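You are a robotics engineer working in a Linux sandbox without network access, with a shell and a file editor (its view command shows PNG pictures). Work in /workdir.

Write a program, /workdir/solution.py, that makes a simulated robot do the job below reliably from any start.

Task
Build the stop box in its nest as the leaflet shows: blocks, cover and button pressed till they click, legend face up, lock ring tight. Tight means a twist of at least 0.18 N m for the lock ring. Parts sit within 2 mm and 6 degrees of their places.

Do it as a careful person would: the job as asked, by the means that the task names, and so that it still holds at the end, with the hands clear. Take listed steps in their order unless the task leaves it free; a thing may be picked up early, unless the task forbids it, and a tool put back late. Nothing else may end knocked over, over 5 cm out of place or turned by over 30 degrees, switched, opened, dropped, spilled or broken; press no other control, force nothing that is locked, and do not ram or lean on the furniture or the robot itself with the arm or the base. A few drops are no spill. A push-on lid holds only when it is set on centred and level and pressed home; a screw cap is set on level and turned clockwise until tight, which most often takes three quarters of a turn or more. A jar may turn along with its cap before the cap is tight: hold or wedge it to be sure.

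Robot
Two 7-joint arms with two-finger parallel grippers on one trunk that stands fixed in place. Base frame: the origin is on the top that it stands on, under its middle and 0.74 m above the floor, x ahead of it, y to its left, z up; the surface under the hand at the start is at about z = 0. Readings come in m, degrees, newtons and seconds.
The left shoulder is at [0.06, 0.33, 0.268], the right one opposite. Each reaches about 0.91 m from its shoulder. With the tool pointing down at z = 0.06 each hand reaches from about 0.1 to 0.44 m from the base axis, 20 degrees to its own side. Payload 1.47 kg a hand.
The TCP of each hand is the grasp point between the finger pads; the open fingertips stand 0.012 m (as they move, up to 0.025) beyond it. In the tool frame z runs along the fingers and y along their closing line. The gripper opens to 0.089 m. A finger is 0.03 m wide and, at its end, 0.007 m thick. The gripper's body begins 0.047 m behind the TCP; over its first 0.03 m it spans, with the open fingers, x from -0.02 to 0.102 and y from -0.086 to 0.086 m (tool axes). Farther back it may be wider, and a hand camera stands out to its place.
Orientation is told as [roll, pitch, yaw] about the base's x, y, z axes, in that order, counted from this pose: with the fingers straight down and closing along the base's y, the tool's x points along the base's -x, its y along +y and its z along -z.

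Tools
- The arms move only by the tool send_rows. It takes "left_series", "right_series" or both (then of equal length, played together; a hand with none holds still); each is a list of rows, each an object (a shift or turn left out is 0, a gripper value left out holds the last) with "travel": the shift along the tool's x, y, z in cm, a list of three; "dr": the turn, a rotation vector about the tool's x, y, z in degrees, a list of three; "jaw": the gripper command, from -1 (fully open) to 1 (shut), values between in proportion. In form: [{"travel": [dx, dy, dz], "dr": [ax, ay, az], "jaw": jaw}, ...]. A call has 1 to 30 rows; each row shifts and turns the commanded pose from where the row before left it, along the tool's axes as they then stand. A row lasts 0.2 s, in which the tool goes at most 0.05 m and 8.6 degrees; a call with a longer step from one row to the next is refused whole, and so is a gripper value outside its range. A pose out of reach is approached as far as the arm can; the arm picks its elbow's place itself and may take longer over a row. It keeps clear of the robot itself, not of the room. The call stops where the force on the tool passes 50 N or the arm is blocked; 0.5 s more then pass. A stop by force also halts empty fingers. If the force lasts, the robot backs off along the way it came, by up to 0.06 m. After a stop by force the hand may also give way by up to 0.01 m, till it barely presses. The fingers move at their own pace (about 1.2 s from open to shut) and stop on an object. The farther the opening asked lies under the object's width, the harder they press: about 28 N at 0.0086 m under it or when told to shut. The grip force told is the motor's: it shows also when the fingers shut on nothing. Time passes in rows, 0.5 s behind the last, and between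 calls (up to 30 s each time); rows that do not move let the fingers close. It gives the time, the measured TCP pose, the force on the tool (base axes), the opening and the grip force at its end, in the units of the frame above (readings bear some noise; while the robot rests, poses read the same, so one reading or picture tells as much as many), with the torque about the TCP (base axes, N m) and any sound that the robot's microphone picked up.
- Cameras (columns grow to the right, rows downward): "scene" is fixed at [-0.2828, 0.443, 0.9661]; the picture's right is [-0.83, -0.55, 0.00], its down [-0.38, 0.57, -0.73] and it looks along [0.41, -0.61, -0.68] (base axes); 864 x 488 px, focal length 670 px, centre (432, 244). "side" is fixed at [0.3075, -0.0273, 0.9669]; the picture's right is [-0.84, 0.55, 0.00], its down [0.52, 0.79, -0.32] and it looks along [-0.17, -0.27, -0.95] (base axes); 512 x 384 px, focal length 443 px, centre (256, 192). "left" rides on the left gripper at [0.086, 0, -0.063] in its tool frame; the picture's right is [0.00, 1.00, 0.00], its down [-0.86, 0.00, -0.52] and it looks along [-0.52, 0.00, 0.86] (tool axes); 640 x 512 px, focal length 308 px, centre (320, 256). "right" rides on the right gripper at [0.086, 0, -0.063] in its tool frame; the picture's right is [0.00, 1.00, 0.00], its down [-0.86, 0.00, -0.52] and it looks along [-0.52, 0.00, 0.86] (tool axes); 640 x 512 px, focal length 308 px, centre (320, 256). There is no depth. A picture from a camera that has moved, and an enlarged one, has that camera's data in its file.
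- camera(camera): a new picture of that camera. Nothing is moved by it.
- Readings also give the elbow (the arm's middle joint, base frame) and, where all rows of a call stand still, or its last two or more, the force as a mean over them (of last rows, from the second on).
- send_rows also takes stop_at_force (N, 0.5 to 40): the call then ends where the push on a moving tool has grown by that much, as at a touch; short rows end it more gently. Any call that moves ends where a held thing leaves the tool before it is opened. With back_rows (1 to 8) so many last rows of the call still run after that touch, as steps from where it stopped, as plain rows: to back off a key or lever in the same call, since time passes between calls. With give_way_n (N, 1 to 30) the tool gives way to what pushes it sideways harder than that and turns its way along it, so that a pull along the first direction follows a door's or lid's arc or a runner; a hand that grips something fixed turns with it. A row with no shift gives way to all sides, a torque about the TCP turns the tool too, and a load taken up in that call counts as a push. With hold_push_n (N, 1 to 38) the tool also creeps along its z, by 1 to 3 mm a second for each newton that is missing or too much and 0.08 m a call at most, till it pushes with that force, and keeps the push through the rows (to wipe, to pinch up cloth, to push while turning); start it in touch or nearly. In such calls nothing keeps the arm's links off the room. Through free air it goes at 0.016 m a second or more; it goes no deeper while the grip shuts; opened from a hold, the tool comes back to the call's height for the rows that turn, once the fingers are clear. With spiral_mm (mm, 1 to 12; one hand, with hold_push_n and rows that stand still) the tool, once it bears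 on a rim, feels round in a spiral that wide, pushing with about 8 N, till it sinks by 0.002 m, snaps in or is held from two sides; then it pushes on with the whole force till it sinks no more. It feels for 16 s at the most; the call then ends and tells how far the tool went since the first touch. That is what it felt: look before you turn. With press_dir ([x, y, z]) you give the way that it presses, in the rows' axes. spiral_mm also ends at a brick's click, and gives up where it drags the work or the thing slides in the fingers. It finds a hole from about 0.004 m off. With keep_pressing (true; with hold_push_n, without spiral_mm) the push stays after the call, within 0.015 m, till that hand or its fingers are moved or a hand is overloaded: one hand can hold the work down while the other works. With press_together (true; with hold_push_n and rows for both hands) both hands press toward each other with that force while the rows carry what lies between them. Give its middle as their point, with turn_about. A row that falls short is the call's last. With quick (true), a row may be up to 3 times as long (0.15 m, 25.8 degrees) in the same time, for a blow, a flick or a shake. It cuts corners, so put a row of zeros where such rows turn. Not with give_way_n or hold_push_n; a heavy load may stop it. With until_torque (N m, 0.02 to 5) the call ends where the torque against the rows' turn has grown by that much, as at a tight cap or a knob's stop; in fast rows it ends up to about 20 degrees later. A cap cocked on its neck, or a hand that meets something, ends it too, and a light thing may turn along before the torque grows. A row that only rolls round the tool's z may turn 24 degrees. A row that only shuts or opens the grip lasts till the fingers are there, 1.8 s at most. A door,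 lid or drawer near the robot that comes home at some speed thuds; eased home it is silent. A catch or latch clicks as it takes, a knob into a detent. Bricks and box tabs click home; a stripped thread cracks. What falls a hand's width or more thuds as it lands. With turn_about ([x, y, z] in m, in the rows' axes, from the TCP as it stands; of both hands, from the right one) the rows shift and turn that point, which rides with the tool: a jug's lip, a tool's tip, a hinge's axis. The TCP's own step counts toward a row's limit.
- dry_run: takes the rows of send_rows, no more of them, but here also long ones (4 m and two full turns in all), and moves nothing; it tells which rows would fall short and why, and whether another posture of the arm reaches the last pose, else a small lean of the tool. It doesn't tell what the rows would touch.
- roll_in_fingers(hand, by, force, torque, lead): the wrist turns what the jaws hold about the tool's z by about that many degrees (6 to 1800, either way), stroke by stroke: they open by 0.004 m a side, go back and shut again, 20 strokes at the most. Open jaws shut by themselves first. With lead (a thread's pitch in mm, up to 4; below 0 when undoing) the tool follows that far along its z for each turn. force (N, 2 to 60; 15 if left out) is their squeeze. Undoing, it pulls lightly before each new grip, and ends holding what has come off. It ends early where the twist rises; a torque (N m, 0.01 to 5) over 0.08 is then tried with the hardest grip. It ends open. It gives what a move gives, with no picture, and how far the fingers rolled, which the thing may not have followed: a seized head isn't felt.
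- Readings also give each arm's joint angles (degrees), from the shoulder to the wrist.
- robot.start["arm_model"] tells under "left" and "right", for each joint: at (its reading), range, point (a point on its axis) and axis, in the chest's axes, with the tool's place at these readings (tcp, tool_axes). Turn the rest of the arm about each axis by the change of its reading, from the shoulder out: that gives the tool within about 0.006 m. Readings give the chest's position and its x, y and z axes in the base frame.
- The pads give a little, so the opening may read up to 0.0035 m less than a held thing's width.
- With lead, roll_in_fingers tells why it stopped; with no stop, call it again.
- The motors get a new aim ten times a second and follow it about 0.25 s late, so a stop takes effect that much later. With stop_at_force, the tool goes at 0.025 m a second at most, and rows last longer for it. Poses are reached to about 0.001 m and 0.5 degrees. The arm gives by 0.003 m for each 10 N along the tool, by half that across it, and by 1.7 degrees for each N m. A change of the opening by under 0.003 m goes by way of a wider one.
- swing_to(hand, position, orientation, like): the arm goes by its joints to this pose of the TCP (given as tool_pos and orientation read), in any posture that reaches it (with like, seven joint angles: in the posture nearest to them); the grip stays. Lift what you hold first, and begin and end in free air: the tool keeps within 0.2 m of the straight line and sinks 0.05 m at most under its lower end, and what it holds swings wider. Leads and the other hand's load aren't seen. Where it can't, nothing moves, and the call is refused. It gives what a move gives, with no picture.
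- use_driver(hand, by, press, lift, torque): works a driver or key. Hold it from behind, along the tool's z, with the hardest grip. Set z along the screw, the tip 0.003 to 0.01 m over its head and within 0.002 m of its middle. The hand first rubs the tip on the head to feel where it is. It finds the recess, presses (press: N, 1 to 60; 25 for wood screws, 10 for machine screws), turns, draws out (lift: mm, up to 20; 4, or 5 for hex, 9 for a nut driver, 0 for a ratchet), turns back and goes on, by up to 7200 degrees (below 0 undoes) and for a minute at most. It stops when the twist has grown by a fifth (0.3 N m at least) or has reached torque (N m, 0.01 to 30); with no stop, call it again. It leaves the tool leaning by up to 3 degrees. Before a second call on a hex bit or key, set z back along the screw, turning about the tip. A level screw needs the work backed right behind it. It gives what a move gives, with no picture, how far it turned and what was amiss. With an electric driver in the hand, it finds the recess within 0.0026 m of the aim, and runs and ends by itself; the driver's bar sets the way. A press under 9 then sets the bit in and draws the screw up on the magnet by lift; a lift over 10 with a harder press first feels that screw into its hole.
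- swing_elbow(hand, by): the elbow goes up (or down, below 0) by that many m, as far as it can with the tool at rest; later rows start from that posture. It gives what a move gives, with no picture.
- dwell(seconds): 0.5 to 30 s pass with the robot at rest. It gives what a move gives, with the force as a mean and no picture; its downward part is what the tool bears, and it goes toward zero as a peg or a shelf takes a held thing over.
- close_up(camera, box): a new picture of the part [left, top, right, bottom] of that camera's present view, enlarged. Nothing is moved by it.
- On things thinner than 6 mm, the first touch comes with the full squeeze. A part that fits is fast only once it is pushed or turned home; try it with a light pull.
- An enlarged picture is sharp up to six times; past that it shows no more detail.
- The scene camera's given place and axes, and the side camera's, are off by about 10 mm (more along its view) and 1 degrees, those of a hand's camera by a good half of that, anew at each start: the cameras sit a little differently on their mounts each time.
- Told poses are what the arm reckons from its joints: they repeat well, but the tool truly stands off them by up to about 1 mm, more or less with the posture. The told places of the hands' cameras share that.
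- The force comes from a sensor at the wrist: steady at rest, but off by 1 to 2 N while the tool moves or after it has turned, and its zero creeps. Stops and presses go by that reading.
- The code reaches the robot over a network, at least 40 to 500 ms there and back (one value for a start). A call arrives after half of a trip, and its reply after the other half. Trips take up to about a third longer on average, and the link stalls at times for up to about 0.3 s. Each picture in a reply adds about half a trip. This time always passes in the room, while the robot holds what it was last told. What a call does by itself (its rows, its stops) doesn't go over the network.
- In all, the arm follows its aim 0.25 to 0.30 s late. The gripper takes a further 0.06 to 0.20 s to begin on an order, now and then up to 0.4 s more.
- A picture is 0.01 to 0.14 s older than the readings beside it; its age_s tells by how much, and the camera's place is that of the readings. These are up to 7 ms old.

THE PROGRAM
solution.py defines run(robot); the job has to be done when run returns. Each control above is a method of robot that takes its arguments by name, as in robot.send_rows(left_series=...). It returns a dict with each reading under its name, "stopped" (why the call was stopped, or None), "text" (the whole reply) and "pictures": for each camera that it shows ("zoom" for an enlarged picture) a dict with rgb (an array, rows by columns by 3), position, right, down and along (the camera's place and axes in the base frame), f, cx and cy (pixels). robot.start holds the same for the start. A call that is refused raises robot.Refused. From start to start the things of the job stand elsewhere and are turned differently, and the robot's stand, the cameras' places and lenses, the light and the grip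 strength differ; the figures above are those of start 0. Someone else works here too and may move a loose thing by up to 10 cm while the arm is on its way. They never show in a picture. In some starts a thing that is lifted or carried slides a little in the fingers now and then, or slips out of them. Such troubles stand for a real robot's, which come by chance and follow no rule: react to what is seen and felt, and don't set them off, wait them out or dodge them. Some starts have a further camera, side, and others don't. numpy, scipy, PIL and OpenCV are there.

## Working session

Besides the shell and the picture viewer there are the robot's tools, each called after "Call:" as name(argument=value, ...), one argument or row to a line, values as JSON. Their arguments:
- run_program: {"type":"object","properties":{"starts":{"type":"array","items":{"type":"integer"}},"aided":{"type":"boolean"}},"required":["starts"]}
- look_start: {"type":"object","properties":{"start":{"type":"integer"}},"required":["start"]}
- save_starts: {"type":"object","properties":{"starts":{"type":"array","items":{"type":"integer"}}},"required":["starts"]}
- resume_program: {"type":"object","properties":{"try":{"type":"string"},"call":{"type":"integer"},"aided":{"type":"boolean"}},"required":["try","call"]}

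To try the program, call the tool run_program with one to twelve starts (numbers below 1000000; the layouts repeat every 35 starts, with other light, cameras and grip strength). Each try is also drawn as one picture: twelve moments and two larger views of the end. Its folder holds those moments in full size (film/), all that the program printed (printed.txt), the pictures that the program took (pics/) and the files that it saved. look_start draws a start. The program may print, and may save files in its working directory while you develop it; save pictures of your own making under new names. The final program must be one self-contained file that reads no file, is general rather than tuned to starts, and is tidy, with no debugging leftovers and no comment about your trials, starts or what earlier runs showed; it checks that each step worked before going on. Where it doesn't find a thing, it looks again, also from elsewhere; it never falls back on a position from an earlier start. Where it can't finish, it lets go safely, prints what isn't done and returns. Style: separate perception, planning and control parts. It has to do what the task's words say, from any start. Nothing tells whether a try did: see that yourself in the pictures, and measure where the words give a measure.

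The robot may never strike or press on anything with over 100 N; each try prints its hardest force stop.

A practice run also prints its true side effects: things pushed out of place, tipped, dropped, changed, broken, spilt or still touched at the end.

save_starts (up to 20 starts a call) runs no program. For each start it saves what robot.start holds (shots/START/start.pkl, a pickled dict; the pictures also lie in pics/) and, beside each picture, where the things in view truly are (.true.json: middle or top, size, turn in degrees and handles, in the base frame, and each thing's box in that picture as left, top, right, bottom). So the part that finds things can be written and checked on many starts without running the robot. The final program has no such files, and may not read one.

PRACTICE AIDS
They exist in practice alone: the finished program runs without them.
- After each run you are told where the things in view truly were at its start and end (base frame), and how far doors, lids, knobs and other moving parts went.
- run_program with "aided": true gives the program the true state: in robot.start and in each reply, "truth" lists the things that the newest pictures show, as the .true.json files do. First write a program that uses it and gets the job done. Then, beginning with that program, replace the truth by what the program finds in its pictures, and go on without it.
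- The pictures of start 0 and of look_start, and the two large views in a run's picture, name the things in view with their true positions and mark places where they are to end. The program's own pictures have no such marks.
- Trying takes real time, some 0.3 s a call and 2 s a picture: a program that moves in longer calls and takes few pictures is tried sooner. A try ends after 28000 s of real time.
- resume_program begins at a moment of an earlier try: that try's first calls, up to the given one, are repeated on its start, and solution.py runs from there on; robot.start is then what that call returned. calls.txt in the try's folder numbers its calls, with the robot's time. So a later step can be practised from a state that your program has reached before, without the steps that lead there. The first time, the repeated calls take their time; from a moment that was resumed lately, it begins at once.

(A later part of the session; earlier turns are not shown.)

```bash
cd /workdir && cat src/10_shapes.py src/20_view.py src/25_kinds.py
```

```text
# ======================================================================================
# Shapes of the parts and of the hand
# ======================================================================================

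class Solid:
    """A union of convex pieces that tells which of its edges an eye sees.

    Blank pieces hide edges but have none of their own. Marks are further edges, each a closed or
    open line of points with the direction that it faces. A bore is given by its two rims.
    """

    def __init__(self, pieces, blanks=(), marks=(), bore=(), creases=False, spacing=1.5):
        self.pieces = list(pieces) + list(blanks)
        self.bore = bore
        self.corners = np.vstack(self.pieces)
        self.middle = (self.corners.min(0) + self.corners.max(0)) / 2
        self.radius = np.linalg.norm(self.corners - self.middle, axis=1).max()
        hulls = [ConvexHull(piece) for piece in self.pieces]
        self.planes = [np.unique(hull.equations.round(6), axis=0) for hull in hulls]
        lines = [line for hull in hulls[:len(pieces)] for line in self._hull_edges(hull, creases)]
        for points, facing in marks:
            points = np.asarray(points, float)
            lines += [(a, b, facing, facing, True) for a, b in zip(points, points[1:])]
        samples = []
        for a, b, left, right, sharp in lines:
            length = np.linalg.norm(b - a)
            count = int(round(length / spacing + 0.2))
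            samples += [np.r_[a + (b - a) * (i + 0.5) / count, (b - a) / length, left, right, sharp]
                        for i in range(count)]
        self.samples = np.array(samples).reshape(-1, 13)

    @staticmethod
    def _hull_edges(hull, creases):
        for face, neighbours in enumerate(hull.neighbors):
            for other in neighbours[neighbours > face]:
                left, right = hull.equations[[face, other], :3]
                if left @ right < 0.9999:
                    a, b = hull.points[np.intersect1d(hull.simplices[face], hull.simplices[other])]
                    yield a, b, left, right, creases and left @ right < 0.6

    @cached_property
    def cloud(self):
        """Points that fill the solid."""
        points = [self.corners]
        for piece, planes in zip(self.pieces, self.planes):
            steps = [slice(low + 0.1, high - 0.1, 1j * (2 + (high - low) // 5))
                     for low, high in zip(piece.min(0), piece.max(0))]
            grid = np.mgrid[tuple(steps)].reshape(3, -1).T
            points.append(grid[(grid @ planes[:, :3].T + planes[:, 3]).max(1) < 0])
        return np.vstack(points)

    def crossed(self, points, eye):
        """For each line of sight: whether the solid lies before the point, and whether behind it."""
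        before, behind = np.zeros((2, len(points)), bool)
        for planes in self.planes:
            height = points @ planes[:, :3].T + planes[:, 3] + 0.05
            rise = (eye - points) @ planes[:, :3].T + 1e-12
            reach = -height / rise
            enter = np.where(rise < 0, reach, -np.inf).max(1)
            leave = np.where(rise > 0, reach, np.inf).min(1)
            before |= (enter < leave) & (leave > 0)
            behind |= (enter < leave) & (leave <= 0)
        return before, behind

    def edges(self, eye):
        """Points on the visible edges, their directions, their outward normals, which are outline."""
        points, along, left, right = (self.samples[:, i:i + 3] for i in (0, 3, 6, 9))
        sight = eye - points
        sight /= np.linalg.norm(sight, axis=1, keepdims=True)
        faces = np.stack([(left * sight).sum(1), (right * sight).sum(1)])
        contour = faces.prod(0) < 0
        chosen = np.flatnonzero(contour | (faces.min(0) > 0.15) & (self.samples[:, 12] > 0))
        before, behind = self.crossed(points[chosen], eye)
        chosen, behind = chosen[~before], behind[~before]
        return points[chosen], along[chosen], (left + right)[chosen], contour[chosen] & ~behind


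UP = (0, 0, 1)


def circle(radius, height):
    points = lathe((radius, height))
    return np.vstack([points, points[:1]])


def along_x(points):
    return moved(turn(y=90), points)


def rim_marks():
    """The edges of the base's rim: the inner ones, and the outer ones as seen from across the base."""
    marks = []
    for wall in (turn(z=angle) for angle in (0, 90, 180, 270)):
        for ends in ((-28, -13), (13, 28)):
            marks.append((moved(wall, [(31.15, y, 36) for y in ends]), UP))
            marks.append((moved(wall, [(34.15, y, 36) for y in ends]), moved(wall, (-0.93, 0, -0.37))))
    return marks


def slot_marks():
    """The sides of the slot, on both faces of its wall and across the rim."""
    marks = []
    for y in (-10, 10):
        marks += [([(31, y, 20), (31, y, 35)], (-1, 0, 0)), ([(34, y, 20), (34, y, 35)], (1, 0, 0)),
                  ([(31, y, 36), (34, y, 36)], UP)]
    return marks


# Each part stands on z = 0 of its own frame. The base's frame lies on the table under its middle,
# with x toward the slot; the gland's lies under its groove, with x toward its nose.
BLOCK = Solid([cuboid((-6.05, 6.05), (-17.1, 17.1), (0, 40.4), 1.1)], blanks=[cuboid((-2.5, 2.5), (-4, 4), (39, 44))])
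GLAND = Solid([cuboid((-4.7, -1.7), (-13.1, 13.1), (0, 20.7)), cuboid((1.7, 4.7), (-13.1, 13.1), (0, 20.7)),
               along_x(lathe((11.65, 4.7), (11.65, 21), sides=6) @ turn(z=30)[:3, :3]) + (0, 0, 10.1),
               along_x(lathe((8.7, 21), (8.7, 26), (3.7, 29.2), sides=32)) + (0, 0, 10.1)],
              blanks=[cuboid((-1.8, 1.8), (-9.7, 9.7), (0, 20.7))], creases=True)
COVER = Solid([cuboid((-34.15, 34.15), (-34.15, 34.15), (5.2, 33.4), 1.5),
               lathe((11.1, 33.4), (11.1, 45.6), (10.1, 47), sides=32)],
              blanks=[lathe((5, 47), (5, 61), sides=12)])
LEGEND = Solid([lathe((28.7, 0), (29.25, 0.55), (29.25, 2.35), (28.7, 2.9), sides=72)],
               bore=(circle(11.3, 0), circle(11.3, 2.9)))
RING = Solid([lathe((16.1, 0), (16.1, 10))], marks=[(circle(12.4, 10), UP), (circle(12.4, 0), (0, 0, -1))],
             bore=(circle(10, 0), circle(10, 10)), creases=True)
BUTTON = Solid([lathe((20.2, 12.5), (20.2, 21.5), (15, 26.5), (8, 27.7), (2, 28), sides=64),
                lathe((10.4, 0), (10.4, 12.5), sides=32)])
WALLS = [moved(turn(z=angle), cuboid((31, 34.5), (-34.5, 34.5), (6, 36))) for angle in (0, 90, 180, 270)]
NEST = Solid([cuboid((-55.35, 55.35), (-55.35, 55.35), (0, 6))],
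             blanks=[*WALLS, cuboid((-40, 40), (-40, 40), (6, 16))], spacing=3)
STAND = Solid([], blanks=[cuboid((-28, 28), (-28, 28), (0, 7)), lathe((16, 7), (16, 16), sides=12),
                          lathe((11, 16), (11, 22), sides=12)])
RIM = Solid([], blanks=[cuboid((-30, 30), (-30, 30), (6, 7))], marks=rim_marks(), spacing=2)
SLOT = Solid([], blanks=[cuboid((-30, 30), (-30, 30), (6, 7))], marks=slot_marks(), spacing=1)
RIBS = Solid([], blanks=WALLS, marks=[([(x, -14, 18.5), (x, 14, 18.5)], UP) for x in (-8.1, 8.1)], spacing=1)
TRUNK = Solid([], blanks=[lathe((50, 0), (50, 62), sides=24), cuboid((-60, 78), (-26, 26), (100, 127)),
                          lathe((20, 0), (20, 600), sides=12)])

FULL_GAP = 88.7
CAMERA_MOUNT = shift(86, 0, -63) @ turn(y=-31.16) @ turn(z=90)


def fingertip(gap):
    """How far the fingertips stand beyond the TCP: they swing on links of 55 mm."""
    return np.sqrt(55 ** 2 - (35.47 - (FULL_GAP - gap) / 2) ** 2) - 31.04


def fingers(gap):
    """The two fingers in the tool's frame."""
    tip, inner = fingertip(gap), gap / 2
    one = [cuboid((-14.5, 14.5), (inner, inner + 6), (tip - 37, tip)),
           cuboid((-16, 16), (inner + 5, inner + 12), (tip - 45, tip - 16)),
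           cuboid((-18, 18), (inner + 3, inner + 24), (tip - 80, tip - 38))]
    return Solid([], blanks=one + [piece * (1, -1, 1) for piece in one])


# ======================================================================================
# Perception: pictures, and fitting shapes to their edges
# ======================================================================================

BRIGHTNESS = np.full((1, 3), 0.577, np.float32)
HUE = np.array([(1, -1, 0), (0.5, 0.5, -1), (0.12, 0.12, 0.12)], np.float32)
TABLE, RED, GREEN, YELLOW, GREY, WHITE, SHADE, OTHER, HIDDEN, DARK, GLARE = range(11)


def tints(picture):
    """How bright each pixel is, how pale (against green) and how warm, as logarithms."""
    red, green, blue = np.moveaxis(np.log(picture + 8), -1, 0)
    return green, red + blue - 2 * green, red - blue


def commonest(first, second):
    counts, firsts, seconds = np.histogram2d(first, second, 120, ((-0.8, 0.4), (-0.6, 0.6)))
    row, column = np.unravel_index(ndimage.gaussian_filter(counts, 2).argmax(), counts.shape)
    return firsts[row:row + 2].mean(), seconds[column:column + 2].mean()


class Camera:
    """What has been learnt of a hand's camera: how it sits on the hand, and how it shows colours."""

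    def __init__(self):
        self.mount = CAMERA_MOUNT
        self.calibrated = False
        self.table_tint = self.contrast = None

    def learn_colours(self, views):
        """Notes the tint of the green table, and how far that is from the tint of white things."""
        bright, pale, warm = tints(np.vstack([view.smooth[::2, ::2].reshape(-1, 3) for view in views]))
        brightest = bright + pale / 2 > np.percentile(bright + pale / 2, 93)
        white = commonest(pale[brightest], warm[brightest])
        greenish = (pale < white[0] - 0.09) & (np.abs(warm - white[1]) < 0.15)
        self.table_tint = commonest(pale[greenish], warm[greenish])
        self.contrast = np.clip(white[0] - self.table_tint[0], 0.12, 0.3)

    def colour_classes(self, picture, shadow_width):
        """Names each pixel's colour, relative to the table around it: that undoes wide shadows."""
        bright, pale, warm = tints(picture)
        pale, warm = (pale - self.table_tint[0]) / self.contrast, (warm - self.table_tint[1]) / self.contrast
        likely = (np.abs(pale + 0.45) < 0.95) & (np.abs(warm) < 0.55)
        exposure = np.median(bright[likely]) if likely.any() else bright.mean()
        glare = (picture[..., :2].min(2) > 250) & (exposure > np.log(215))  # then yellow burns out like white
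        bright = bright - exposure
        weight = ndimage.uniform_filter(likely + 0.005, shadow_width)
        bright, pale, warm = (layer - ndimage.uniform_filter(layer * likely, shadow_width) / weight
                              for layer in (bright, pale, warm))
        grey = (np.abs(pale - 1.4) < 0.85) & (np.abs(warm - 0.3) < 1)
        table = (np.abs(pale) < 0.9) & (np.abs(warm) < 0.7)
        tests = {RED: (pale > 1.6) & (warm > 1.6), GREEN: (pale < -0.8) & (np.abs(warm) < -0.6 * pale),
                 YELLOW: (pale < 1.2) & (warm > np.clip(1.15 - 2 * bright, 0.8, 2.2)), GLARE: glare,
                 WHITE: grey & (bright > 0.2), DARK: grey & (bright < -0.15) & (warm < 0.33), GREY: grey,
                 SHADE: table & (bright < -0.27), TABLE: table}
        return np.select(list(tests.values()), list(tests), OTHER).astype(np.uint8)


class View:
    """A picture from a hand's camera, with the pose of the tool and the gap of the fingers."""

    def __init__(self, picture, tool, gap, camera):
        self.rgb = np.asarray(picture["rgb"])
        self.smooth = cv2.GaussianBlur(self.rgb.astype(np.float32), (0, 0), 1.0)
        self.size = np.array(self.rgb.shape[1::-1])
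        self.focal = picture["f"]
        self.centre = np.array([picture["cx"], picture["cy"]]) - 0.5
        self.tool, self.gap, self.camera = tool, gap, camera
        self.fingers = fingers(gap)

    @property
    def pose(self):
        return self.tool @ self.camera.mount

    def pixels(self, in_camera):
        return self.centre + self.focal * in_camera[..., :2] / np.maximum(in_camera[..., 2:], 1.0)

    def project(self, points):
        return self.pixels(moved(inverse(self.pose), points))

    def on_level(self, pixels, height):
        """Where the lines of sight through pixels meet a level plane."""
        flat = (np.asarray(pixels, float) - self.centre) / self.focal
        rays = np.concatenate([flat, np.ones_like(flat[..., :1])], -1) @ self.pose[:3, :3].T
        return self.pose[:3, 3] + rays * (height - self.pose[2, 3]) / np.minimum(rays[..., 2:], -1e-6)

    def scale(self, point):
        """Pixels to a millimetre at a point."""
        return self.focal / max(moved(inverse(self.pose), point)[2], 1.0)

    def inside(self, pixels, margin=3):
        return ((pixels >= margin) & (pixels < self.size - margin)).all(-1)

    @cached_property
    def colours(self):
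        colours = self.camera.colour_classes(self.smooth, int(60 * self.focal / self.pose[2, 3]))
        colours[grown(self.silhouette(self.fingers, self.tool), 12)] = HIDDEN
        return colours

    def silhouette(self, solid, pose, corner=(0, 0), size=None, zoom=1.0):
        """The pixels that a solid covers, in the whole picture or in a window of it."""
        place = inverse(self.pose) @ pose

        def filled(*pieces):
            mask = np.zeros((self.size if size is None else size)[::-1], np.uint8)
            for piece in pieces:
                pixels = np.round((self.pixels(moved(place, piece)) * zoom - corner) * 16).astype(np.int32)
                cv2.fillConvexPoly(mask, cv2.convexHull(pixels), 1, cv2.LINE_8, 4)
            return mask > 0

        mask = filled(*solid.pieces)
        return mask & ~(filled(solid.bore[0]) & filled(solid.bore[1])) if solid.bore else mask

    def edges(self, solid, pose, screens=()):
        """The edges of a solid that this view shows. Screens are (solid, pose) pairs that hide what is well behind."""
        eye = self.pose[:3, 3]
        points, along, outward, outline = solid.edges(moved(inverse(pose), eye))
        world = moved(pose, points)
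        pixels = self.project(world)
        seen = self.inside(pixels)
        for screen, place, give in [(self.fingers, self.tool, 0), *((*screen, 0.02) for screen in screens)]:
            back = inverse(place)
            seen &= ~screen.crossed(moved(back, world + give * (eye - world)), moved(back, eye))[0]
        step = self.project(moved(pose, points + 0.1 * along)) - pixels
        normals = step[:, ::-1] * (1, -1) / (np.linalg.norm(step, axis=1, keepdims=True) + 1e-9)
        away = self.project(moved(pose, points + 0.1 * outward)) - pixels
        normals *= np.where((normals * away).sum(1) < 0, -1, 1)[:, None]
        return Edges(points[seen], pixels[seen], normals[seen], outline[seen], seen.mean() if len(seen) else 0)


@dataclass
class Edges:
    points: np.ndarray
    pixels: np.ndarray
    normals: np.ndarray
    outline: np.ndarray
    share_seen: float


def grown(mask, pixels):
    return cv2.distanceTransform((~mask).view(np.uint8), cv2.DIST_L2, 3) <= pixels


def closed(mask, pixels):
    return ~grown(~grown(mask, pixels), pixels)


def sample(image, pixels):
    flat = pixels.reshape(len(pixels), -1, 2).astype(np.float32)
    values = cv2.remap(image, flat[..., 0], flat[..., 1], cv2.INTER_LINEAR, borderMode=cv2.BORDER_REPLICATE)
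    return values.reshape(pixels.shape[:-1] + image.shape[2:])


def edge_strengths(view, edges, offsets, channels):
    """The change of colour across each edge, at these offsets along its normal."""
    steps = np.r_[offsets[0] - 1, offsets[0] - 0.5, offsets, offsets[-1] + 0.5, offsets[-1] + 1]
    across = edges.normals[:, None, None] * steps[:, None, None]
    beside = edges.normals[:, None, None, ::-1] * (1, -1) * np.array([-2.0, 0, 2])[:, None]
    profile = sample(view.smooth, edges.pixels[:, None, None] + across + beside).mean(2) @ channels.T
    return np.linalg.norm(profile[:, 4:] - profile[:, :-4], axis=2)


def find_edges(view, edges, reach, channels):
    """The offset of the clearest edge within reach pixels of each expected one, and whether there is one."""
    offsets = np.arange(-np.ceil(reach) - 1, np.ceil(reach) + 1.1, 0.5)
    strength = edge_strengths(view, edges, offsets, channels)
    peak = (strength[:, 1:-1] >= strength[:, :-2]) & (strength[:, 1:-1] >= strength[:, 2:])
    best = (peak * strength[:, 1:-1] * np.exp(-(offsets[1:-1] / (reach + 1)) ** 2)).argmax(1)
    rows = np.arange(len(best))
    before, top, after = (strength[rows, best + i] for i in range(3))
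    fraction = np.clip(0.5 * (before - after) / (before - 2 * top + after - 1e-9), -0.5, 0.5)
    return offsets[best + 1] + 0.5 * fraction, peak[rows, best] & (top > 4)


@dataclass
class Sight:
    """A solid in a view; place gives its pose in the camera's frame from the unknowns of a fit."""
    view: View
    solid: Solid
    place: object
    channels: np.ndarray
    screens: tuple = ()
    slack: float = 0.12


def fit_edges(sights, spread, reaches, start=None):
    """Finds the unknowns that lay the solids' edges on those of the pictures.

    spread is how far each unknown is expected from zero, reaches how far (mm) edges are sought in each
    round. Returns the unknowns and, for each sight, the share of its edges that were met.
    """
    spread = np.asarray(spread, float)
    unknowns = np.zeros(len(spread)) if start is None else np.array(start, float)

    def measure(sight, reach):
        pose = sight.view.pose @ sight.place(unknowns)
        edges = sight.view.edges(sight.solid, pose, sight.screens)
        if len(edges.points) < 8:
            return None
        scale = sight.view.scale(moved(pose, sight.solid.middle))
        offsets, found = find_edges(sight.view, edges, reach * scale, sight.channels)
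        return sight, edges, offsets, found, scale

    for reach in reaches:
        slopes, misses = [np.zeros((0, len(spread)))], [np.zeros(0)]
        for sight, edges, offsets, found, scale in filter(None, (measure(sight, reach) for sight in sights)):
            tolerance = max(reach * scale / 3, sight.slack * scale, 0.5)
            nudged = [sight.view.pixels(moved(sight.place(unknowns + nudge), edges.points)) - edges.pixels
                      for nudge in 0.01 * np.eye(len(spread))]
            slopes.append((nudged * edges.normals).sum(2).T[found] / 0.01 / tolerance)
            misses.append(offsets[found] / tolerance)
        slopes, misses, step = np.vstack(slopes), np.concatenate(misses), np.zeros(len(spread))
        for _ in range(15):
            weighted = slopes.T * 0.25 / (1 + (misses - slopes @ step) ** 2)
            step = np.linalg.solve(weighted @ slopes + np.diag(spread ** -2.0),
                                   weighted @ misses - unknowns / spread ** 2)
        unknowns = unknowns + step
    shares = []
    for sight in sights:
        target = measure(sight, 0.6)
        shares.append(np.mean(target[3] & (np.abs(target[2]) < 0.35 * target[4] + 0.5)) if target else 0.0)
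    return unknowns, shares


# ======================================================================================
# The things of the job
# ======================================================================================

@dataclass
class Grip:
    """How a part is held to fit it: where the fingertips go and to which side the camera stands, in its frame."""
    tips: tuple
    side: float
    width: float

    @property
    def tool(self):
        return hand_at(*self.tips, self.side) @ shift(z=-fingertip(self.width))


@dataclass
class Faces:
    """Two opposite faces by which a part can be moved. Their frame lies midway, with y from one to the other."""
    frame: np.ndarray
    width: float
    size: tuple

    @cached_property
    def points(self):
        x, z = np.mgrid[-0.45:0.45:7j, -0.45:0.45:7j].reshape(2, -1)
        return moved(self.frame, np.c_[x * self.size[0], 0 * x, z * self.size[1]])


def diameters(height, width, size):
    return [Faces(shift(z=height) @ turn(z=angle), width, size) for angle in range(0, 180, 15)]


@dataclass(eq=False)
class Kind:
    """A kind of thing: how it looks and how it is held."""
    name: str
    solid: Solid
    colours: tuple = ()  # the main one first
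    channels: np.ndarray = None
    period: int = 0  # the least turn about its z axis that leaves its shape the same; 0 for a round one
    grips: tuple = ()
    faces: tuple = ()
    flip: np.ndarray = None  # a half turn that leaves its outline about the same
    rolls: tuple = (np.eye(4),)  # other turns that hardly change its outline
    marks: tuple = ()  # points that look dark and tell its sides apart, the ways they face, and the marks' width
    lettered: bool = False
    thin: bool = False
    steady: float = 6  # the lean from which it safely settles upright
    supports: tuple = (0,)  # the heights at which it may be laid out
    weight: float = 0.1  # N

    def period_at(self, pose):
        """The least turn on the table that leaves it the same as it lies."""
        return self.period if abs(pose[2, 2]) > 0.999 else 360

    def alike(self, pose):
        """The poses in which it fills the same space."""
        return [pose @ turn(z=angle) for angle in range(0, 360, self.period or 15)]

    def turn_between(self, first, second):
        """The angle between two poses, leaving out turns that do not change its outline."""
        return min(angle_between(first, pose) for side in (second, second @ self.flip) for pose in self.alike(side))


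@dataclass(eq=False)
class Thing:
    kind: Kind
    pose: np.ndarray
    exact: bool = False  # whether the pose was measured from several sides

    @property
    def middle(self):
        return moved(self.pose, self.kind.solid.middle)

    @property
    def cloud(self):
        return moved(self.pose, self.kind.solid.cloud)

    def contains(self, point):
        local = np.r_[moved(inverse(self.pose), point), 1]
        return any((planes @ local).max() < 0 for planes in self.kind.solid.planes)


def flip_at(height):
    return shift(z=2 * height) @ turn(x=180)


def dots(xs, ys, z, facing=UP):
    points = np.array([(x, y, z) for x in xs for y in ys], float)
    return points, np.tile(facing, (len(points), 1))


def dots_round(radius, height):
    points = lathe((radius, height), sides=16)
    return points, points * (1, 1, 0) / radius + (0, 0, 0.3)


def dark_marks(width, *groups):
    return *(np.vstack(column) for column in zip(*groups)), width


BLOCK_TRAITS = dict(
    grips=[Grip((7, 0, 31), 0, 34)],
    faces=[Faces(shift(z=20), 34, (12, 40)), Faces(shift(z=20) @ turn(z=90), 12, (34, 40)),
           Faces(shift(z=22) @ turn(x=90), 43, (5, 8))],
    flip=flip_at(20.2),
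    marks=dark_marks(0, dots((-1, 1), (-2, 2), 44),
                     *(dots([2.5 * way], (-2, 0, 2), 42, (way, 0, 0)) for way in (1, -1)),
                     *(dots((-1.2, 0, 1.2), [4 * way], 42, (0, way, 0)) for way in (1, -1))))
KINDS = {kind.name: kind for kind in (
    Kind("nest", NEST, (WHITE, GREY, DARK, GLARE), HUE, 90, weight=0.7),
    Kind("stand", STAND, (DARK,), weight=0),
    Kind("rim", RIM, channels=BRIGHTNESS),
    Kind("slot", SLOT, channels=BRIGHTNESS),
    Kind("red block", BLOCK, (RED,), HUE, 180, **BLOCK_TRAITS),
    Kind("green block", BLOCK, (GREEN,), HUE, 180, **BLOCK_TRAITS),
    Kind("gland", GLAND, (DARK, GREY, SHADE), BRIGHTNESS, 360,
         grips=[Grip((8.5, 0, 10.5), side, 26.2) for side in (180, 0)],
         faces=[Faces(shift(z=10.3), 26, (9, 20)), Faces(shift(8, 0, 10.3) @ turn(x=90), 20.5, (25, 11)),
                Faces(shift(12.2, 0, 10.1) @ turn(z=90), 33.8, (7, 7))],
         rolls=[shift(z=10.25) @ turn(x=angle) @ shift(z=-10.25) for angle in range(0, 180, 15)],
         flip=flip_at(10.25), marks=dark_marks(1.5, dots((-1.9, 1.9), range(-8, 9, 2), 0, (0, 0, -1)))),
    Kind("cover", COVER, (YELLOW, GLARE), HUE, 90, weight=0.55, steady=36,
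         grips=[Grip((0, 0, 14), 0, 68)], faces=[Faces(shift(z=20) @ turn(z=angle), 68, (40, 26)) for angle in (0, 90)],
         flip=flip_at(19.3), marks=dark_marks(0, dots_round(11.1, 41))),
    Kind("legend", LEGEND, (YELLOW, GLARE), HUE, 0,
         grips=[Grip((0, 0, -1.5), 0, 58)], faces=diameters(1.5, 58, (6, 3)), flip=flip_at(1.45), supports=(16, 0),
         lettered=True, thin=True, steady=78,
         marks=dark_marks(1.5, dots(np.arange(-15.5, 15, 2), (20.5, 22), 2.9),
                          dots(np.arange(-8.5, 10, 2), (-21.5, -18.5), 2.9))),
    Kind("ring", RING, (DARK, GREY, SHADE), BRIGHTNESS, 0,
         grips=[Grip((0, 0, 3), 0, 32.8)], faces=diameters(5, 32.8, (5, 10)), flip=flip_at(5)),
    Kind("button", BUTTON, (RED,), HUE, 0,
         grips=[Grip((0, 0, 10), 0, 39.6)], faces=diameters(17, 39.6, (5, 9)),
         flip=flip_at(17.5), marks=dark_marks(11, dots((-2, 2), (-2, 2), 0, (0, 0, -1)))))}
```

Call:
run_program(
  starts=[328,329,330,331,332,333,334,335,336,337,338,339],
)

```text
start 328: the program ran to its end; ended at 566 s after 484 calls; force stops 0; side effects: none; picture: runs/084_start328/film.png
truly, at the start (base frame, m): cable gland middle [0.415, -0.449, 0.01], turned 143.0 degrees; legend plate middle [0.358, -0.06, 0.018], turned -90.0 degrees; stop box cover middle [0.216, -0.34, 0.031], turned 14.0 degrees; lock ring middle [0.322, -0.581, 0.005], turned -43.0 degrees; mushroom button middle [0.194, -0.578, 0.014], turned -103.0 degrees; red contact block middle [0.171, -0.247, 0.022], turned -128.0 degrees; green contact block middle [0.401, -0.164, 0.022], turned 54.0 degrees; red contact block middle [0.369, -0.257, 0.022], turned 50.0 degrees; stop box base middle [0.333, -0.365, 0.021], turned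 -90.0 degrees; leaflet middle [0.601, -0.32, 0.133], turned -87.0 degrees; joint cover middle [0.323, 0.225, 0.083], turned -90.0 degrees; worn brake disc middle [0.283, 0.09, 0.008], turned -80.0 degrees; leaflet middle [0.622, 0.295, 0.133], turned -90.0 degrees
truly, at the end (base frame, m): cable gland middle [0.333, -0.409, 0.025], turned -90.0 degrees; legend plate middle [0.333, -0.365, 0.064], turned -90.0 degrees; stop box cover middle [0.333, -0.365, 0.06], turned 0.0 degrees; lock ring middle [0.333, -0.365, 0.07], turned -124.0 degrees; mushroom button middle [0.333, -0.365, 0.093], turned 169.0 degrees; red contact block middle [0.333, -0.381, 0.032], turned 90.0 degrees; green contact block middle [0.333, -0.365, 0.032], turned -90.0 degrees; red contact block middle [0.333, -0.349, 0.032], turned -90.0 degrees; stop box base middle [0.333, -0.365, 0.021], turned -90.0 degrees; leaflet middle [0.601, -0.32, 0.133], turned -87.0 degrees; joint cover middle [0.323, 0.225, 0.083], turned -90.0 degrees
Trying again: the button is no longer where it was.
Built: 5 parts clicked home, and the lock ring took 0.26 N m.

start 329: the program ran to its end; ended at 597 s after 473 calls; force stops 0; side effects: none; picture: runs/084_start329/film.png
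truly, at the start (base frame, m): cable gland middle [0.288, 0.205, 0.01], turned 169.0 degrees; legend plate middle [0.258, 0.14, 0.018], turned -90.0 degrees; stop box cover middle [0.188, -0.303, 0.031], turned -10.0 degrees; lock ring middle [0.331, -0.261, 0.005], turned -158.0 degrees; mushroom button middle [0.125, -0.051, 0.014], turned 151.0 degrees; red contact block middle [0.103, 0.107, 0.022], turned 16.0 degrees; green contact block middle [0.083, -0.172, 0.022], turned 64.0 degrees; red contact block middle [0.203, -0.017, 0.022], turned 132.0 degrees; safety goggles middle [0.418, -0.68, 0.257], turned -80.0 degrees; leaflet middle [0.509, -0.184, 0.133], turned -88.0 degrees; top tool cabinet drawer middle [0.316, -0.83, 0.123], slid to 0.0 (shut 0.0, open 0.375); stop box base middle [0.233, -0.165, 0.021], turned -90.0 degrees
truly, at the end (base frame, m): cable gland middle [0.233, -0.21, 0.025], turned -91.0 degrees; legend plate middle [0.233, -0.165, 0.064], turned -91.0 degrees; stop box cover middle [0.233, -0.165, 0.06], turned -1.0 degrees; lock ring middle [0.233, -0.165, 0.07], turned 164.0 degrees; mushroom button middle [0.233, -0.165, 0.093], turned -134.0 degrees; red contact block middle [0.233, -0.149, 0.032], turned -91.0 degrees; green contact block middle [0.233, -0.165, 0.032], turned -90.0 degrees; red contact block middle [0.233, -0.181, 0.032], turned -91.0 degrees; stop box base middle [0.233, -0.165, 0.021], turned -91.0 degrees; joint cover middle [0.223, 0.425, 0.083], turned -90.0 degrees; leaflet middle [0.509, -0.184, 0.133], turned -88.0 degrees; leaflet middle [0.522, 0.495, 0.133], turned -90.0 degrees
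truly, parts that move: top tool cabinet drawer slides from 0 (shut) to 375 (open) mm: 0 at the start, 0 to 0 on the way, 0 at the end
Built: 5 parts clicked home, and the lock ring took 0.26 N m.

start 330: the program ran to its end; ended at 621 s after 499 calls; force stops 0; side effects: none; picture: runs/084_start330/film.png
truly, at the start (base frame, m): cable gland middle [0.309, -0.196, 0.01], turned 89.0 degrees; legend plate middle [0.308, 0.19, 0.018], turned -90.0 degrees; stop box cover middle [0.291, -0.301, 0.031], turned 26.0 degrees; lock ring middle [0.393, -0.151, 0.005], turned -153.0 degrees; mushroom button middle [0.225, 0.033, 0.014], turned -46.0 degrees; red contact block middle [0.204, 0.138, 0.022], turned 72.0 degrees; green contact block middle [0.373, -0.057, 0.022], turned -167.0 degrees; red contact block middle [0.277, 0.271, 0.022], turned -37.0 degrees; safety goggles middle [0.468, -0.63, 0.257], turned -80.0 degrees; leaflet middle [0.567, -0.142, 0.133], turned -92.0 degrees; stop box base middle [0.283, -0.115, 0.021], turned -90.0 degrees; top tool cabinet drawer middle [0.366, -0.78, 0.123], slid to 0.0 (shut 0.0, open 0.375); second tool cabinet drawer middle [0.366, -0.78, 0.015], slid to 0.0 (shut 0.0, open 0.375)
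truly, at the end (base frame, m): cable gland middle [0.283, -0.16, 0.025], turned -91.0 degrees; legend plate middle [0.283, -0.115, 0.064], turned -91.0 degrees; stop box cover middle [0.283, -0.115, 0.06], turned 0.0 degrees; lock ring middle [0.283, -0.115, 0.07], turned 110.0 degrees; mushroom button middle [0.283, -0.115, 0.093], turned -60.0 degrees; red contact block middle [0.283, -0.131, 0.032], turned -91.0 degrees; green contact block middle [0.283, -0.115, 0.032], turned -91.0 degrees; red contact block middle [0.283, -0.099, 0.032], turned 89.0 degrees; stop box base middle [0.283, -0.115, 0.021], turned -91.0 degrees; joint cover middle [0.273, 0.475, 0.083], turned -90.0 degrees; leaflet middle [0.567, -0.142, 0.133], turned -92.0 degrees; leaflet middle [0.572, 0.545, 0.133], turned -90.0 degrees; worn brake disc middle [0.233, 0.34, 0.008], turned -80.0 degrees
truly, parts that move: top tool cabinet drawer slides from 0 (shut) to 375 (open) mm: 0 at the start, 0 to 0 on the way, 0 at the end; second tool cabinet drawer slides from 0 (shut) to 375 (open) mm: 0 at the start, 0 to 0 on the way, 0 at the end
Trying again: the fingers did not get hold of the gland.
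Built: 5 parts clicked home, and the lock ring took 0.26 N m.

start 331: the program ran to its end; ended at 658 s after 479 calls; force stops 0; side effects: none; picture: runs/084_start331/film.png
truly, at the start (base frame, m): cable gland middle [0.383, -0.066, 0.01], turned -30.0 degrees; legend plate middle [0.308, 0.19, 0.018], turned -90.0 degrees; stop box cover middle [0.252, -0.291, 0.031], turned 65.0 degrees; lock ring middle [0.341, -0.206, 0.005], turned 45.0 degrees; mushroom button middle [0.062, -0.2, 0.014], turned 73.0 degrees; red contact block middle [0.385, 0.186, 0.022], turned -125.0 degrees; green contact block middle [0.376, -0.12, 0.022], turned -111.0 degrees; red contact block middle [0.235, -0.006, 0.022], turned 37.0 degrees; safety goggles middle [0.468, -0.63, 0.257], turned -80.0 degrees; leaflet middle [0.563, -0.093, 0.133], turned -93.0 degrees; stop box base middle [0.283, -0.115, 0.021], turned -90.0 degrees; top tool cabinet drawer middle [0.366, -0.78, 0.123], slid to 0.0 (shut 0.0, open 0.375); second tool cabinet drawer middle [0.366, -0.78, 0.015], slid to 0.0 (shut 0.0, open 0.375)
truly, at the end (base frame, m): cable gland middle [0.283, -0.16, 0.025], turned -91.0 degrees; legend plate middle [0.283, -0.115, 0.064], turned -91.0 degrees; stop box cover middle [0.283, -0.115, 0.06], turned 90.0 degrees; lock ring middle [0.283, -0.115, 0.07], turned 156.0 degrees; mushroom button middle [0.283, -0.115, 0.093], turned 42.0 degrees; red contact block middle [0.283, -0.099, 0.032], turned 90.0 degrees; green contact block middle [0.283, -0.115, 0.032], turned 89.0 degrees; red contact block middle [0.283, -0.131, 0.032], turned -91.0 degrees; stop box base middle [0.283, -0.115, 0.021], turned -91.0 degrees; joint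 cover middle [0.273, 0.475, 0.083], turned -90.0 degrees; leaflet middle [0.563, -0.093, 0.133], turned -93.0 degrees; leaflet middle [0.572, 0.545, 0.133], turned -90.0 degrees; worn brake disc middle [0.233, 0.34, 0.008], turned -80.0 degrees
truly, parts that move: top tool cabinet drawer slides from 0 (shut) to 375 (open) mm: 0 at the start, 0 to 0 on the way, 0 at the end; second tool cabinet drawer slides from 0 (shut) to 375 (open) mm: 0 at the start, 0 to 0 on the way, 0 at the end
Built: 5 parts clicked home, and the lock ring took 0.27 N m.

start 332: the program ran to its end; ended at 818 s after 704 calls; force stops 0; side effects: none; picture: runs/084_start332/film.png
truly, at the start (base frame, m): cable gland middle [0.279, -0.037, 0.01], turned 146.0 degrees; legend plate middle [0.358, -0.06, 0.018], turned -90.0 degrees; stop box cover middle [0.182, -0.293, 0.031], turned -154.0 degrees; lock ring middle [0.339, -0.481, 0.005], turned 67.0 degrees; mushroom button middle [0.251, -0.478, 0.014], turned -111.0 degrees; red contact block middle [0.225, -0.389, 0.022], turned 16.0 degrees; green contact block middle [0.369, -0.243, 0.022], turned -170.0 degrees; red contact block middle [0.45, 0.024, 0.022], turned 156.0 degrees; worn brake disc middle [0.283, 0.09, 0.008], turned -80.0 degrees; joint cover middle [0.323, 0.225, 0.083], turned -90.0 degrees; leaflet middle [0.594, -0.324, 0.133], turned -99.0 degrees; leaflet middle [0.622, 0.295, 0.133], turned -90.0 degrees; stop box base middle [0.333, -0.365, 0.021], turned -90.0 degrees; safety goggles middle [0.518, -0.88, 0.257], turned -80.0 degrees
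truly, at the end (base frame, m): cable gland middle [0.333, -0.409, 0.025], turned -90.0 degrees; legend plate middle [0.333, -0.364, 0.064], turned -90.0 degrees; stop box cover middle [0.333, -0.365, 0.06], turned 180.0 degrees; lock ring middle [0.333, -0.365, 0.07], turned 104.0 degrees; mushroom button middle [0.333, -0.365, 0.093], turned -66.0 degrees; red contact block middle [0.333, -0.381, 0.032], turned -91.0 degrees; green contact block middle [0.333, -0.365, 0.032], turned -90.0 degrees; red contact block middle [0.333, -0.349, 0.032], turned 90.0 degrees; stop box base middle [0.333, -0.365, 0.021], turned -90.0 degrees; leaflet middle [0.594, -0.324, 0.133], turned -99.0 degrees
Trying again: the red block slipped out of the fingers.
Trying again: the green block is no longer where it was.
Trying again: the green block slipped out of the fingers.
Built: 5 parts clicked home, and the lock ring took 0.27 N m.

start 333: the program ran to its end; ended at 676 s after 622 calls; force stops 0; side effects: none; picture: runs/084_start333/film.png
truly, at the start (base frame, m): cable gland middle [0.205, -0.295, 0.01], turned 9.0 degrees; legend plate middle [0.358, -0.06, 0.018], turned -90.0 degrees; stop box cover middle [0.335, -0.228, 0.031], turned -144.0 degrees; lock ring middle [0.206, -0.371, 0.005], turned 134.0 degrees; mushroom button middle [0.463, -0.231, 0.014], turned 23.0 degrees; red contact block middle [0.477, -0.145, 0.022], turned -29.0 degrees; green contact block middle [0.516, 0.023, 0.022], turned 73.0 degrees; red contact block middle [0.197, -0.24, 0.022], turned 22.0 degrees; worn brake disc middle [0.283, 0.09, 0.008], turned -80.0 degrees; stop box base middle [0.333, -0.365, 0.021], turned -90.0 degrees; joint cover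 middle [0.323, 0.225, 0.083], turned -90.0 degrees; leaflet middle [0.623, -0.289, 0.133], turned -90.0 degrees; leaflet middle [0.622, 0.295, 0.133], turned -90.0 degrees; safety goggles middle [0.518, -0.88, 0.257], turned -80.0 degrees
truly, at the end (base frame, m): cable gland middle [0.333, -0.41, 0.025], turned -90.0 degrees; legend plate middle [0.333, -0.365, 0.064], turned -91.0 degrees; stop box cover middle [0.333, -0.365, 0.06], turned 180.0 degrees; lock ring middle [0.333, -0.365, 0.07], turned 171.0 degrees; mushroom button middle [0.333, -0.365, 0.093], turned -144.0 degrees; red contact block middle [0.333, -0.381, 0.032], turned 91.0 degrees; green contact block middle [0.333, -0.365, 0.032], turned 90.0 degrees; red contact block middle [0.333, -0.349, 0.032], turned -90.0 degrees; stop box base middle [0.333, -0.365, 0.021], turned -90.0 degrees; leaflet middle [0.623, -0.289, 0.133], turned -90.0 degrees; joint cover middle [0.323, 0.225, 0.083], turned -90.0 degrees
Trying again: the red block slipped out of the fingers.
Trying again: the gland is no longer where it was.
Trying again: the gland does not sit in the fingers as it should.
Built: 5 parts clicked home, and the lock ring took 0.31 N m.

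start 334: the program ran to its end; ended at 708 s after 589 calls; force stops 0; side effects: none; picture: runs/084_start334/film.png
truly, at the start (base frame, m): cable gland middle [0.362, -0.237, 0.01], turned -28.0 degrees; legend plate middle [0.358, -0.06, 0.018], turned -90.0 degrees; stop box cover middle [0.242, -0.18, 0.031], turned -126.0 degrees; lock ring middle [0.466, -0.446, 0.005], turned -140.0 degrees; mushroom button middle [0.238, -0.627, 0.014], turned -179.0 degrees; red contact block middle [0.433, -0.229, 0.022], turned -151.0 degrees; green contact block middle [0.227, -0.515, 0.022], turned 122.0 degrees; red contact block middle [0.172, -0.37, 0.022], turned -8.0 degrees; joint cover middle [0.323, 0.225, 0.083], turned -90.0 degrees; worn brake disc middle [0.283, 0.09, 0.008], turned -80.0 degrees; leaflet middle [0.628, -0.314, 0.133], turned -92.0 degrees; leaflet middle [0.622, 0.295, 0.133], turned -90.0 degrees
truly, at the end (base frame, m): cable gland middle [0.333, -0.41, 0.025], turned -91.0 degrees; legend plate middle [0.333, -0.365, 0.064], turned -91.0 degrees; stop box cover middle [0.333, -0.365, 0.06], turned 179.0 degrees; lock ring middle [0.333, -0.365, 0.07], turned 18.0 degrees; mushroom button middle [0.333, -0.365, 0.093], turned 122.0 degrees; red contact block middle [0.333, -0.349, 0.032], turned -91.0 degrees; green contact block middle [0.333, -0.365, 0.032], turned 89.0 degrees; red contact block middle [0.333, -0.381, 0.032], turned -90.0 degrees; stop box base middle [0.333, -0.365, 0.021], turned -91.0 degrees; leaflet middle [0.628, -0.314, 0.133], turned -92.0 degrees; joint cover middle [0.323, 0.225, 0.083], turned -90.0 degrees
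Trying again: the gland does not sit in the fingers as it should.
Trying again: the gland slipped out of the fingers.
Built: 5 parts clicked home, and the lock ring took 0.27 N m.

start 335: the program ran to its end; ended at 671 s after 488 calls; force stops 0; side effects: none; picture: runs/084_start335/film.png
truly, at the start (base frame, m): cable gland middle [0.174, -0.375, 0.01], turned -138.0 degrees; legend plate middle [0.358, -0.06, 0.018], turned -90.0 degrees; stop box cover middle [0.292, -0.483, 0.031], turned -103.0 degrees; lock ring middle [0.325, -0.227, 0.005], turned -4.0 degrees; mushroom button middle [0.453, -0.465, 0.014], turned 139.0 degrees; red contact block middle [0.233, -0.324, 0.022], turned 83.0 degrees; green contact block middle [0.202, -0.228, 0.022], turned -171.0 degrees; red contact block middle [0.433, -0.251, 0.022], turned 74.0 degrees; worn brake disc middle [0.283, 0.09, 0.008], turned -80.0 degrees; safety goggles middle [0.518, -0.88, 0.257], turned -80.0 degrees; leaflet middle [0.598, -0.373, 0.133], turned -89.0 degrees; joint cover middle [0.323, 0.225, 0.083], turned -90.0 degrees; stop box base middle [0.333, -0.365, 0.021], turned -90.0 degrees
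truly, at the end (base frame, m): cable gland middle [0.332, -0.41, 0.025], turned -91.0 degrees; legend plate middle [0.333, -0.365, 0.064], turned -91.0 degrees; stop box cover middle [0.333, -0.365, 0.06], turned 0.0 degrees; lock ring middle [0.333, -0.365, 0.07], turned -28.0 degrees; mushroom button middle [0.333, -0.365, 0.093], turned -41.0 degrees; red contact block middle [0.333, -0.349, 0.032], turned -91.0 degrees; green contact block middle [0.333, -0.365, 0.032], turned 89.0 degrees; red contact block middle [0.333, -0.381, 0.032], turned 89.0 degrees; stop box base middle [0.333, -0.365, 0.021], turned -91.0 degrees; leaflet middle [0.598, -0.373, 0.133], turned -89.0 degrees; joint cover middle [0.323, 0.225, 0.083], turned -90.0 degrees
Built: 5 parts clicked home, and the lock ring took 0.27 N m.

start 336: the program ran to its end; ended at 524 s after 456 calls; force stops 0; side effects: none; picture: runs/084_start336/film.png
truly, at the start (base frame, m): cable gland middle [0.366, -0.209, 0.01], turned -144.0 degrees; legend plate middle [0.358, -0.06, 0.018], turned -90.0 degrees; stop box cover middle [0.281, -0.231, 0.031], turned 18.0 degrees; lock ring middle [0.414, -0.472, 0.005], turned 12.0 degrees; mushroom button middle [0.23, -0.54, 0.014], turned 77.0 degrees; red contact block middle [0.21, -0.404, 0.022], turned 30.0 degrees; green contact block middle [0.128, -0.063, 0.022], turned 173.0 degrees; red contact block middle [0.296, -0.086, 0.022], turned -33.0 degrees; stop box base middle [0.333, -0.365, 0.021], turned -90.0 degrees; leaflet middle [0.611, -0.235, 0.133], turned -92.0 degrees; joint cover middle [0.323, 0.225, 0.083], turned -90.0 degrees; worn brake disc middle [0.283, 0.09, 0.008], turned -80.0 degrees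; safety goggles middle [0.518, -0.88, 0.257], turned -80.0 degrees; leaflet middle [0.622, 0.295, 0.133], turned -90.0 degrees
truly, at the end (base frame, m): cable gland middle [0.333, -0.41, 0.025], turned -91.0 degrees; legend plate middle [0.333, -0.365, 0.064], turned -90.0 degrees; stop box cover middle [0.333, -0.365, 0.06], turned -1.0 degrees; lock ring middle [0.333, -0.365, 0.07], turned 20.0 degrees; mushroom button middle [0.333, -0.365, 0.093], turned 105.0 degrees; red contact block middle [0.333, -0.381, 0.032], turned -91.0 degrees; green contact block middle [0.333, -0.365, 0.032], turned 90.0 degrees; red contact block middle [0.333, -0.349, 0.032], turned 90.0 degrees; stop box base middle [0.333, -0.365, 0.021], turned -91.0 degrees; leaflet middle [0.611, -0.235, 0.133], turned -92.0 degrees; joint cover middle [0.323, 0.225, 0.083], turned -90.0 degrees
Built: 5 parts clicked home, and the lock ring took 0.26 N m.

start 337: the program ran to its end; ended at 761 s after 575 calls; force stops 0; side effects: none; picture: runs/084_start337/film.png
truly, at the start (base frame, m): cable gland middle [0.226, -0.388, 0.01], turned -85.0 degrees; legend plate middle [0.358, -0.06, 0.018], turned -90.0 degrees; stop box cover middle [0.364, -0.585, 0.031], turned 20.0 degrees; lock ring middle [0.412, -0.376, 0.005], turned 127.0 degrees; mushroom button middle [0.38, -0.483, 0.014], turned -59.0 degrees; red contact block middle [0.169, -0.454, 0.022], turned -170.0 degrees; green contact block middle [0.337, -0.184, 0.022], turned -103.0 degrees; red contact block middle [0.245, -0.251, 0.022], turned 170.0 degrees; leaflet middle [0.589, -0.261, 0.133], turned -88.0 degrees; joint cover middle [0.323, 0.225, 0.083], turned -90.0 degrees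; worn brake disc middle [0.283, 0.09, 0.008], turned -80.0 degrees; leaflet middle [0.622, 0.295, 0.133], turned -90.0 degrees; safety goggles middle [0.518, -0.88, 0.257], turned -80.0 degrees
truly, at the end (base frame, m): cable gland middle [0.332, -0.409, 0.025], turned -90.0 degrees; legend plate middle [0.333, -0.364, 0.064], turned -89.0 degrees; stop box cover middle [0.333, -0.365, 0.06], turned -90.0 degrees; lock ring middle [0.333, -0.365, 0.07], turned -92.0 degrees; mushroom button middle [0.332, -0.365, 0.093], turned 41.0 degrees; red contact block middle [0.333, -0.381, 0.032], turned 90.0 degrees; green contact block middle [0.333, -0.365, 0.032], turned 90.0 degrees; red contact block middle [0.333, -0.349, 0.032], turned 90.0 degrees; stop box base middle [0.333, -0.365, 0.021], turned -90.0 degrees; leaflet middle [0.589, -0.261, 0.133], turned -88.0 degrees; joint cover middle [0.323, 0.225, 0.083], turned -90.0 degrees
truly, parts that move: top tool cabinet drawer slides from 0 (shut) to 375 (open) mm: 0 at the start, 0 to 0 on the way, 0 at the end; second tool cabinet drawer slides from 0 (shut) to 375 (open) mm: 0 at the start, 0 to 0 on the way, 0 at the end
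Trying again: the green block slipped out of the fingers.
Trying again: the button slipped out of the fingers.
Built: 5 parts clicked home, and the lock ring took 0.28 N m.

start 338: the program ran to its end; ended at 567 s after 439 calls; force stops 0; side effects: none; picture: runs/084_start338/film.png
truly, at the start (base frame, m): cable gland middle [0.452, -0.072, 0.01], turned -66.0 degrees; legend plate middle [0.358, -0.06, 0.018], turned -90.0 degrees; stop box cover middle [0.2, -0.164, 0.031], turned 109.0 degrees; lock ring middle [0.239, -0.477, 0.005], turned 179.0 degrees; mushroom button middle [0.365, -0.246, 0.014], turned 75.0 degrees; red contact block middle [0.381, -0.468, 0.022], turned -107.0 degrees; green contact block middle [0.294, -0.23, 0.022], turned 162.0 degrees; red contact block middle [0.108, -0.019, 0.022], turned -9.0 degrees; leaflet middle [0.538, -0.37, 0.133], turned -94.0 degrees; stop box base middle [0.333, -0.365, 0.021], turned -90.0 degrees; worn brake disc middle [0.283, 0.09, 0.008], turned -80.0 degrees; joint cover middle [0.323, 0.225, 0.083], turned -90.0 degrees; safety goggles middle [0.518, -0.88, 0.257], turned -80.0 degrees
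truly, at the end (base frame, m): cable gland middle [0.332, -0.41, 0.025], turned -91.0 degrees; legend plate middle [0.333, -0.365, 0.064], turned -90.0 degrees; stop box cover middle [0.333, -0.365, 0.06], turned 89.0 degrees; lock ring middle [0.333, -0.365, 0.07], turned -145.0 degrees; mushroom button middle [0.333, -0.365, 0.093], turned -14.0 degrees; red contact block middle [0.333, -0.381, 0.032], turned 90.0 degrees; green contact block middle [0.333, -0.365, 0.032], turned 89.0 degrees; red contact block middle [0.333, -0.349, 0.032], turned -91.0 degrees; stop box base middle [0.333, -0.365, 0.021], turned -91.0 degrees; leaflet middle [0.538, -0.37, 0.133], turned -94.0 degrees; joint cover middle [0.323, 0.225, 0.083], turned -90.0 degrees
Built: 5 parts clicked home, and the lock ring took 0.29 N m.

start 339: the program ran to its end; ended at 854 s after 562 calls; force stops 0; side effects: none; picture: runs/084_start339/film.png
truly, at the start (base frame, m): cable gland middle [0.307, -0.228, 0.01], turned 163.0 degrees; legend plate middle [0.358, -0.06, 0.018], turned -90.0 degrees; stop box cover middle [0.407, -0.513, 0.031], turned -76.0 degrees; lock ring middle [0.394, -0.218, 0.005], turned 175.0 degrees; mushroom button middle [0.212, -0.249, 0.014], turned 91.0 degrees; red contact block middle [0.227, -0.079, 0.022], turned 54.0 degrees; green contact block middle [0.169, -0.112, 0.022], turned 36.0 degrees; red contact block middle [0.38, -0.134, 0.022], turned 45.0 degrees; leaflet middle [0.595, -0.274, 0.133], turned -93.0 degrees; stop box base middle [0.333, -0.365, 0.021], turned -90.0 degrees; worn brake disc middle [0.283, 0.09, 0.008], turned -80.0 degrees; joint cover middle [0.323, 0.225, 0.083], turned -90.0 degrees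; leaflet middle [0.622, 0.295, 0.133], turned -90.0 degrees
truly, at the end (base frame, m): cable gland middle [0.333, -0.41, 0.025], turned -91.0 degrees; legend plate middle [0.333, -0.365, 0.064], turned -91.0 degrees; stop box cover middle [0.333, -0.365, 0.06], turned -1.0 degrees; lock ring middle [0.333, -0.365, 0.07], turned 105.0 degrees; mushroom button middle [0.333, -0.365, 0.093], turned 54.0 degrees; red contact block middle [0.333, -0.381, 0.032], turned -91.0 degrees; green contact block middle [0.333, -0.365, 0.032], turned -91.0 degrees; red contact block middle [0.333, -0.349, 0.032], turned -91.0 degrees; stop box base middle [0.333, -0.365, 0.021], turned -91.0 degrees; leaflet middle [0.595, -0.274, 0.133], turned -93.0 degrees; joint cover middle [0.323, 0.225, 0.083], turned -90.0 degrees
Trying again: the red block slipped out of the fingers.
Trying again: the button slipped out of the fingers.
Built: 5 parts clicked home, and the lock ring took 0.27 N m.
```

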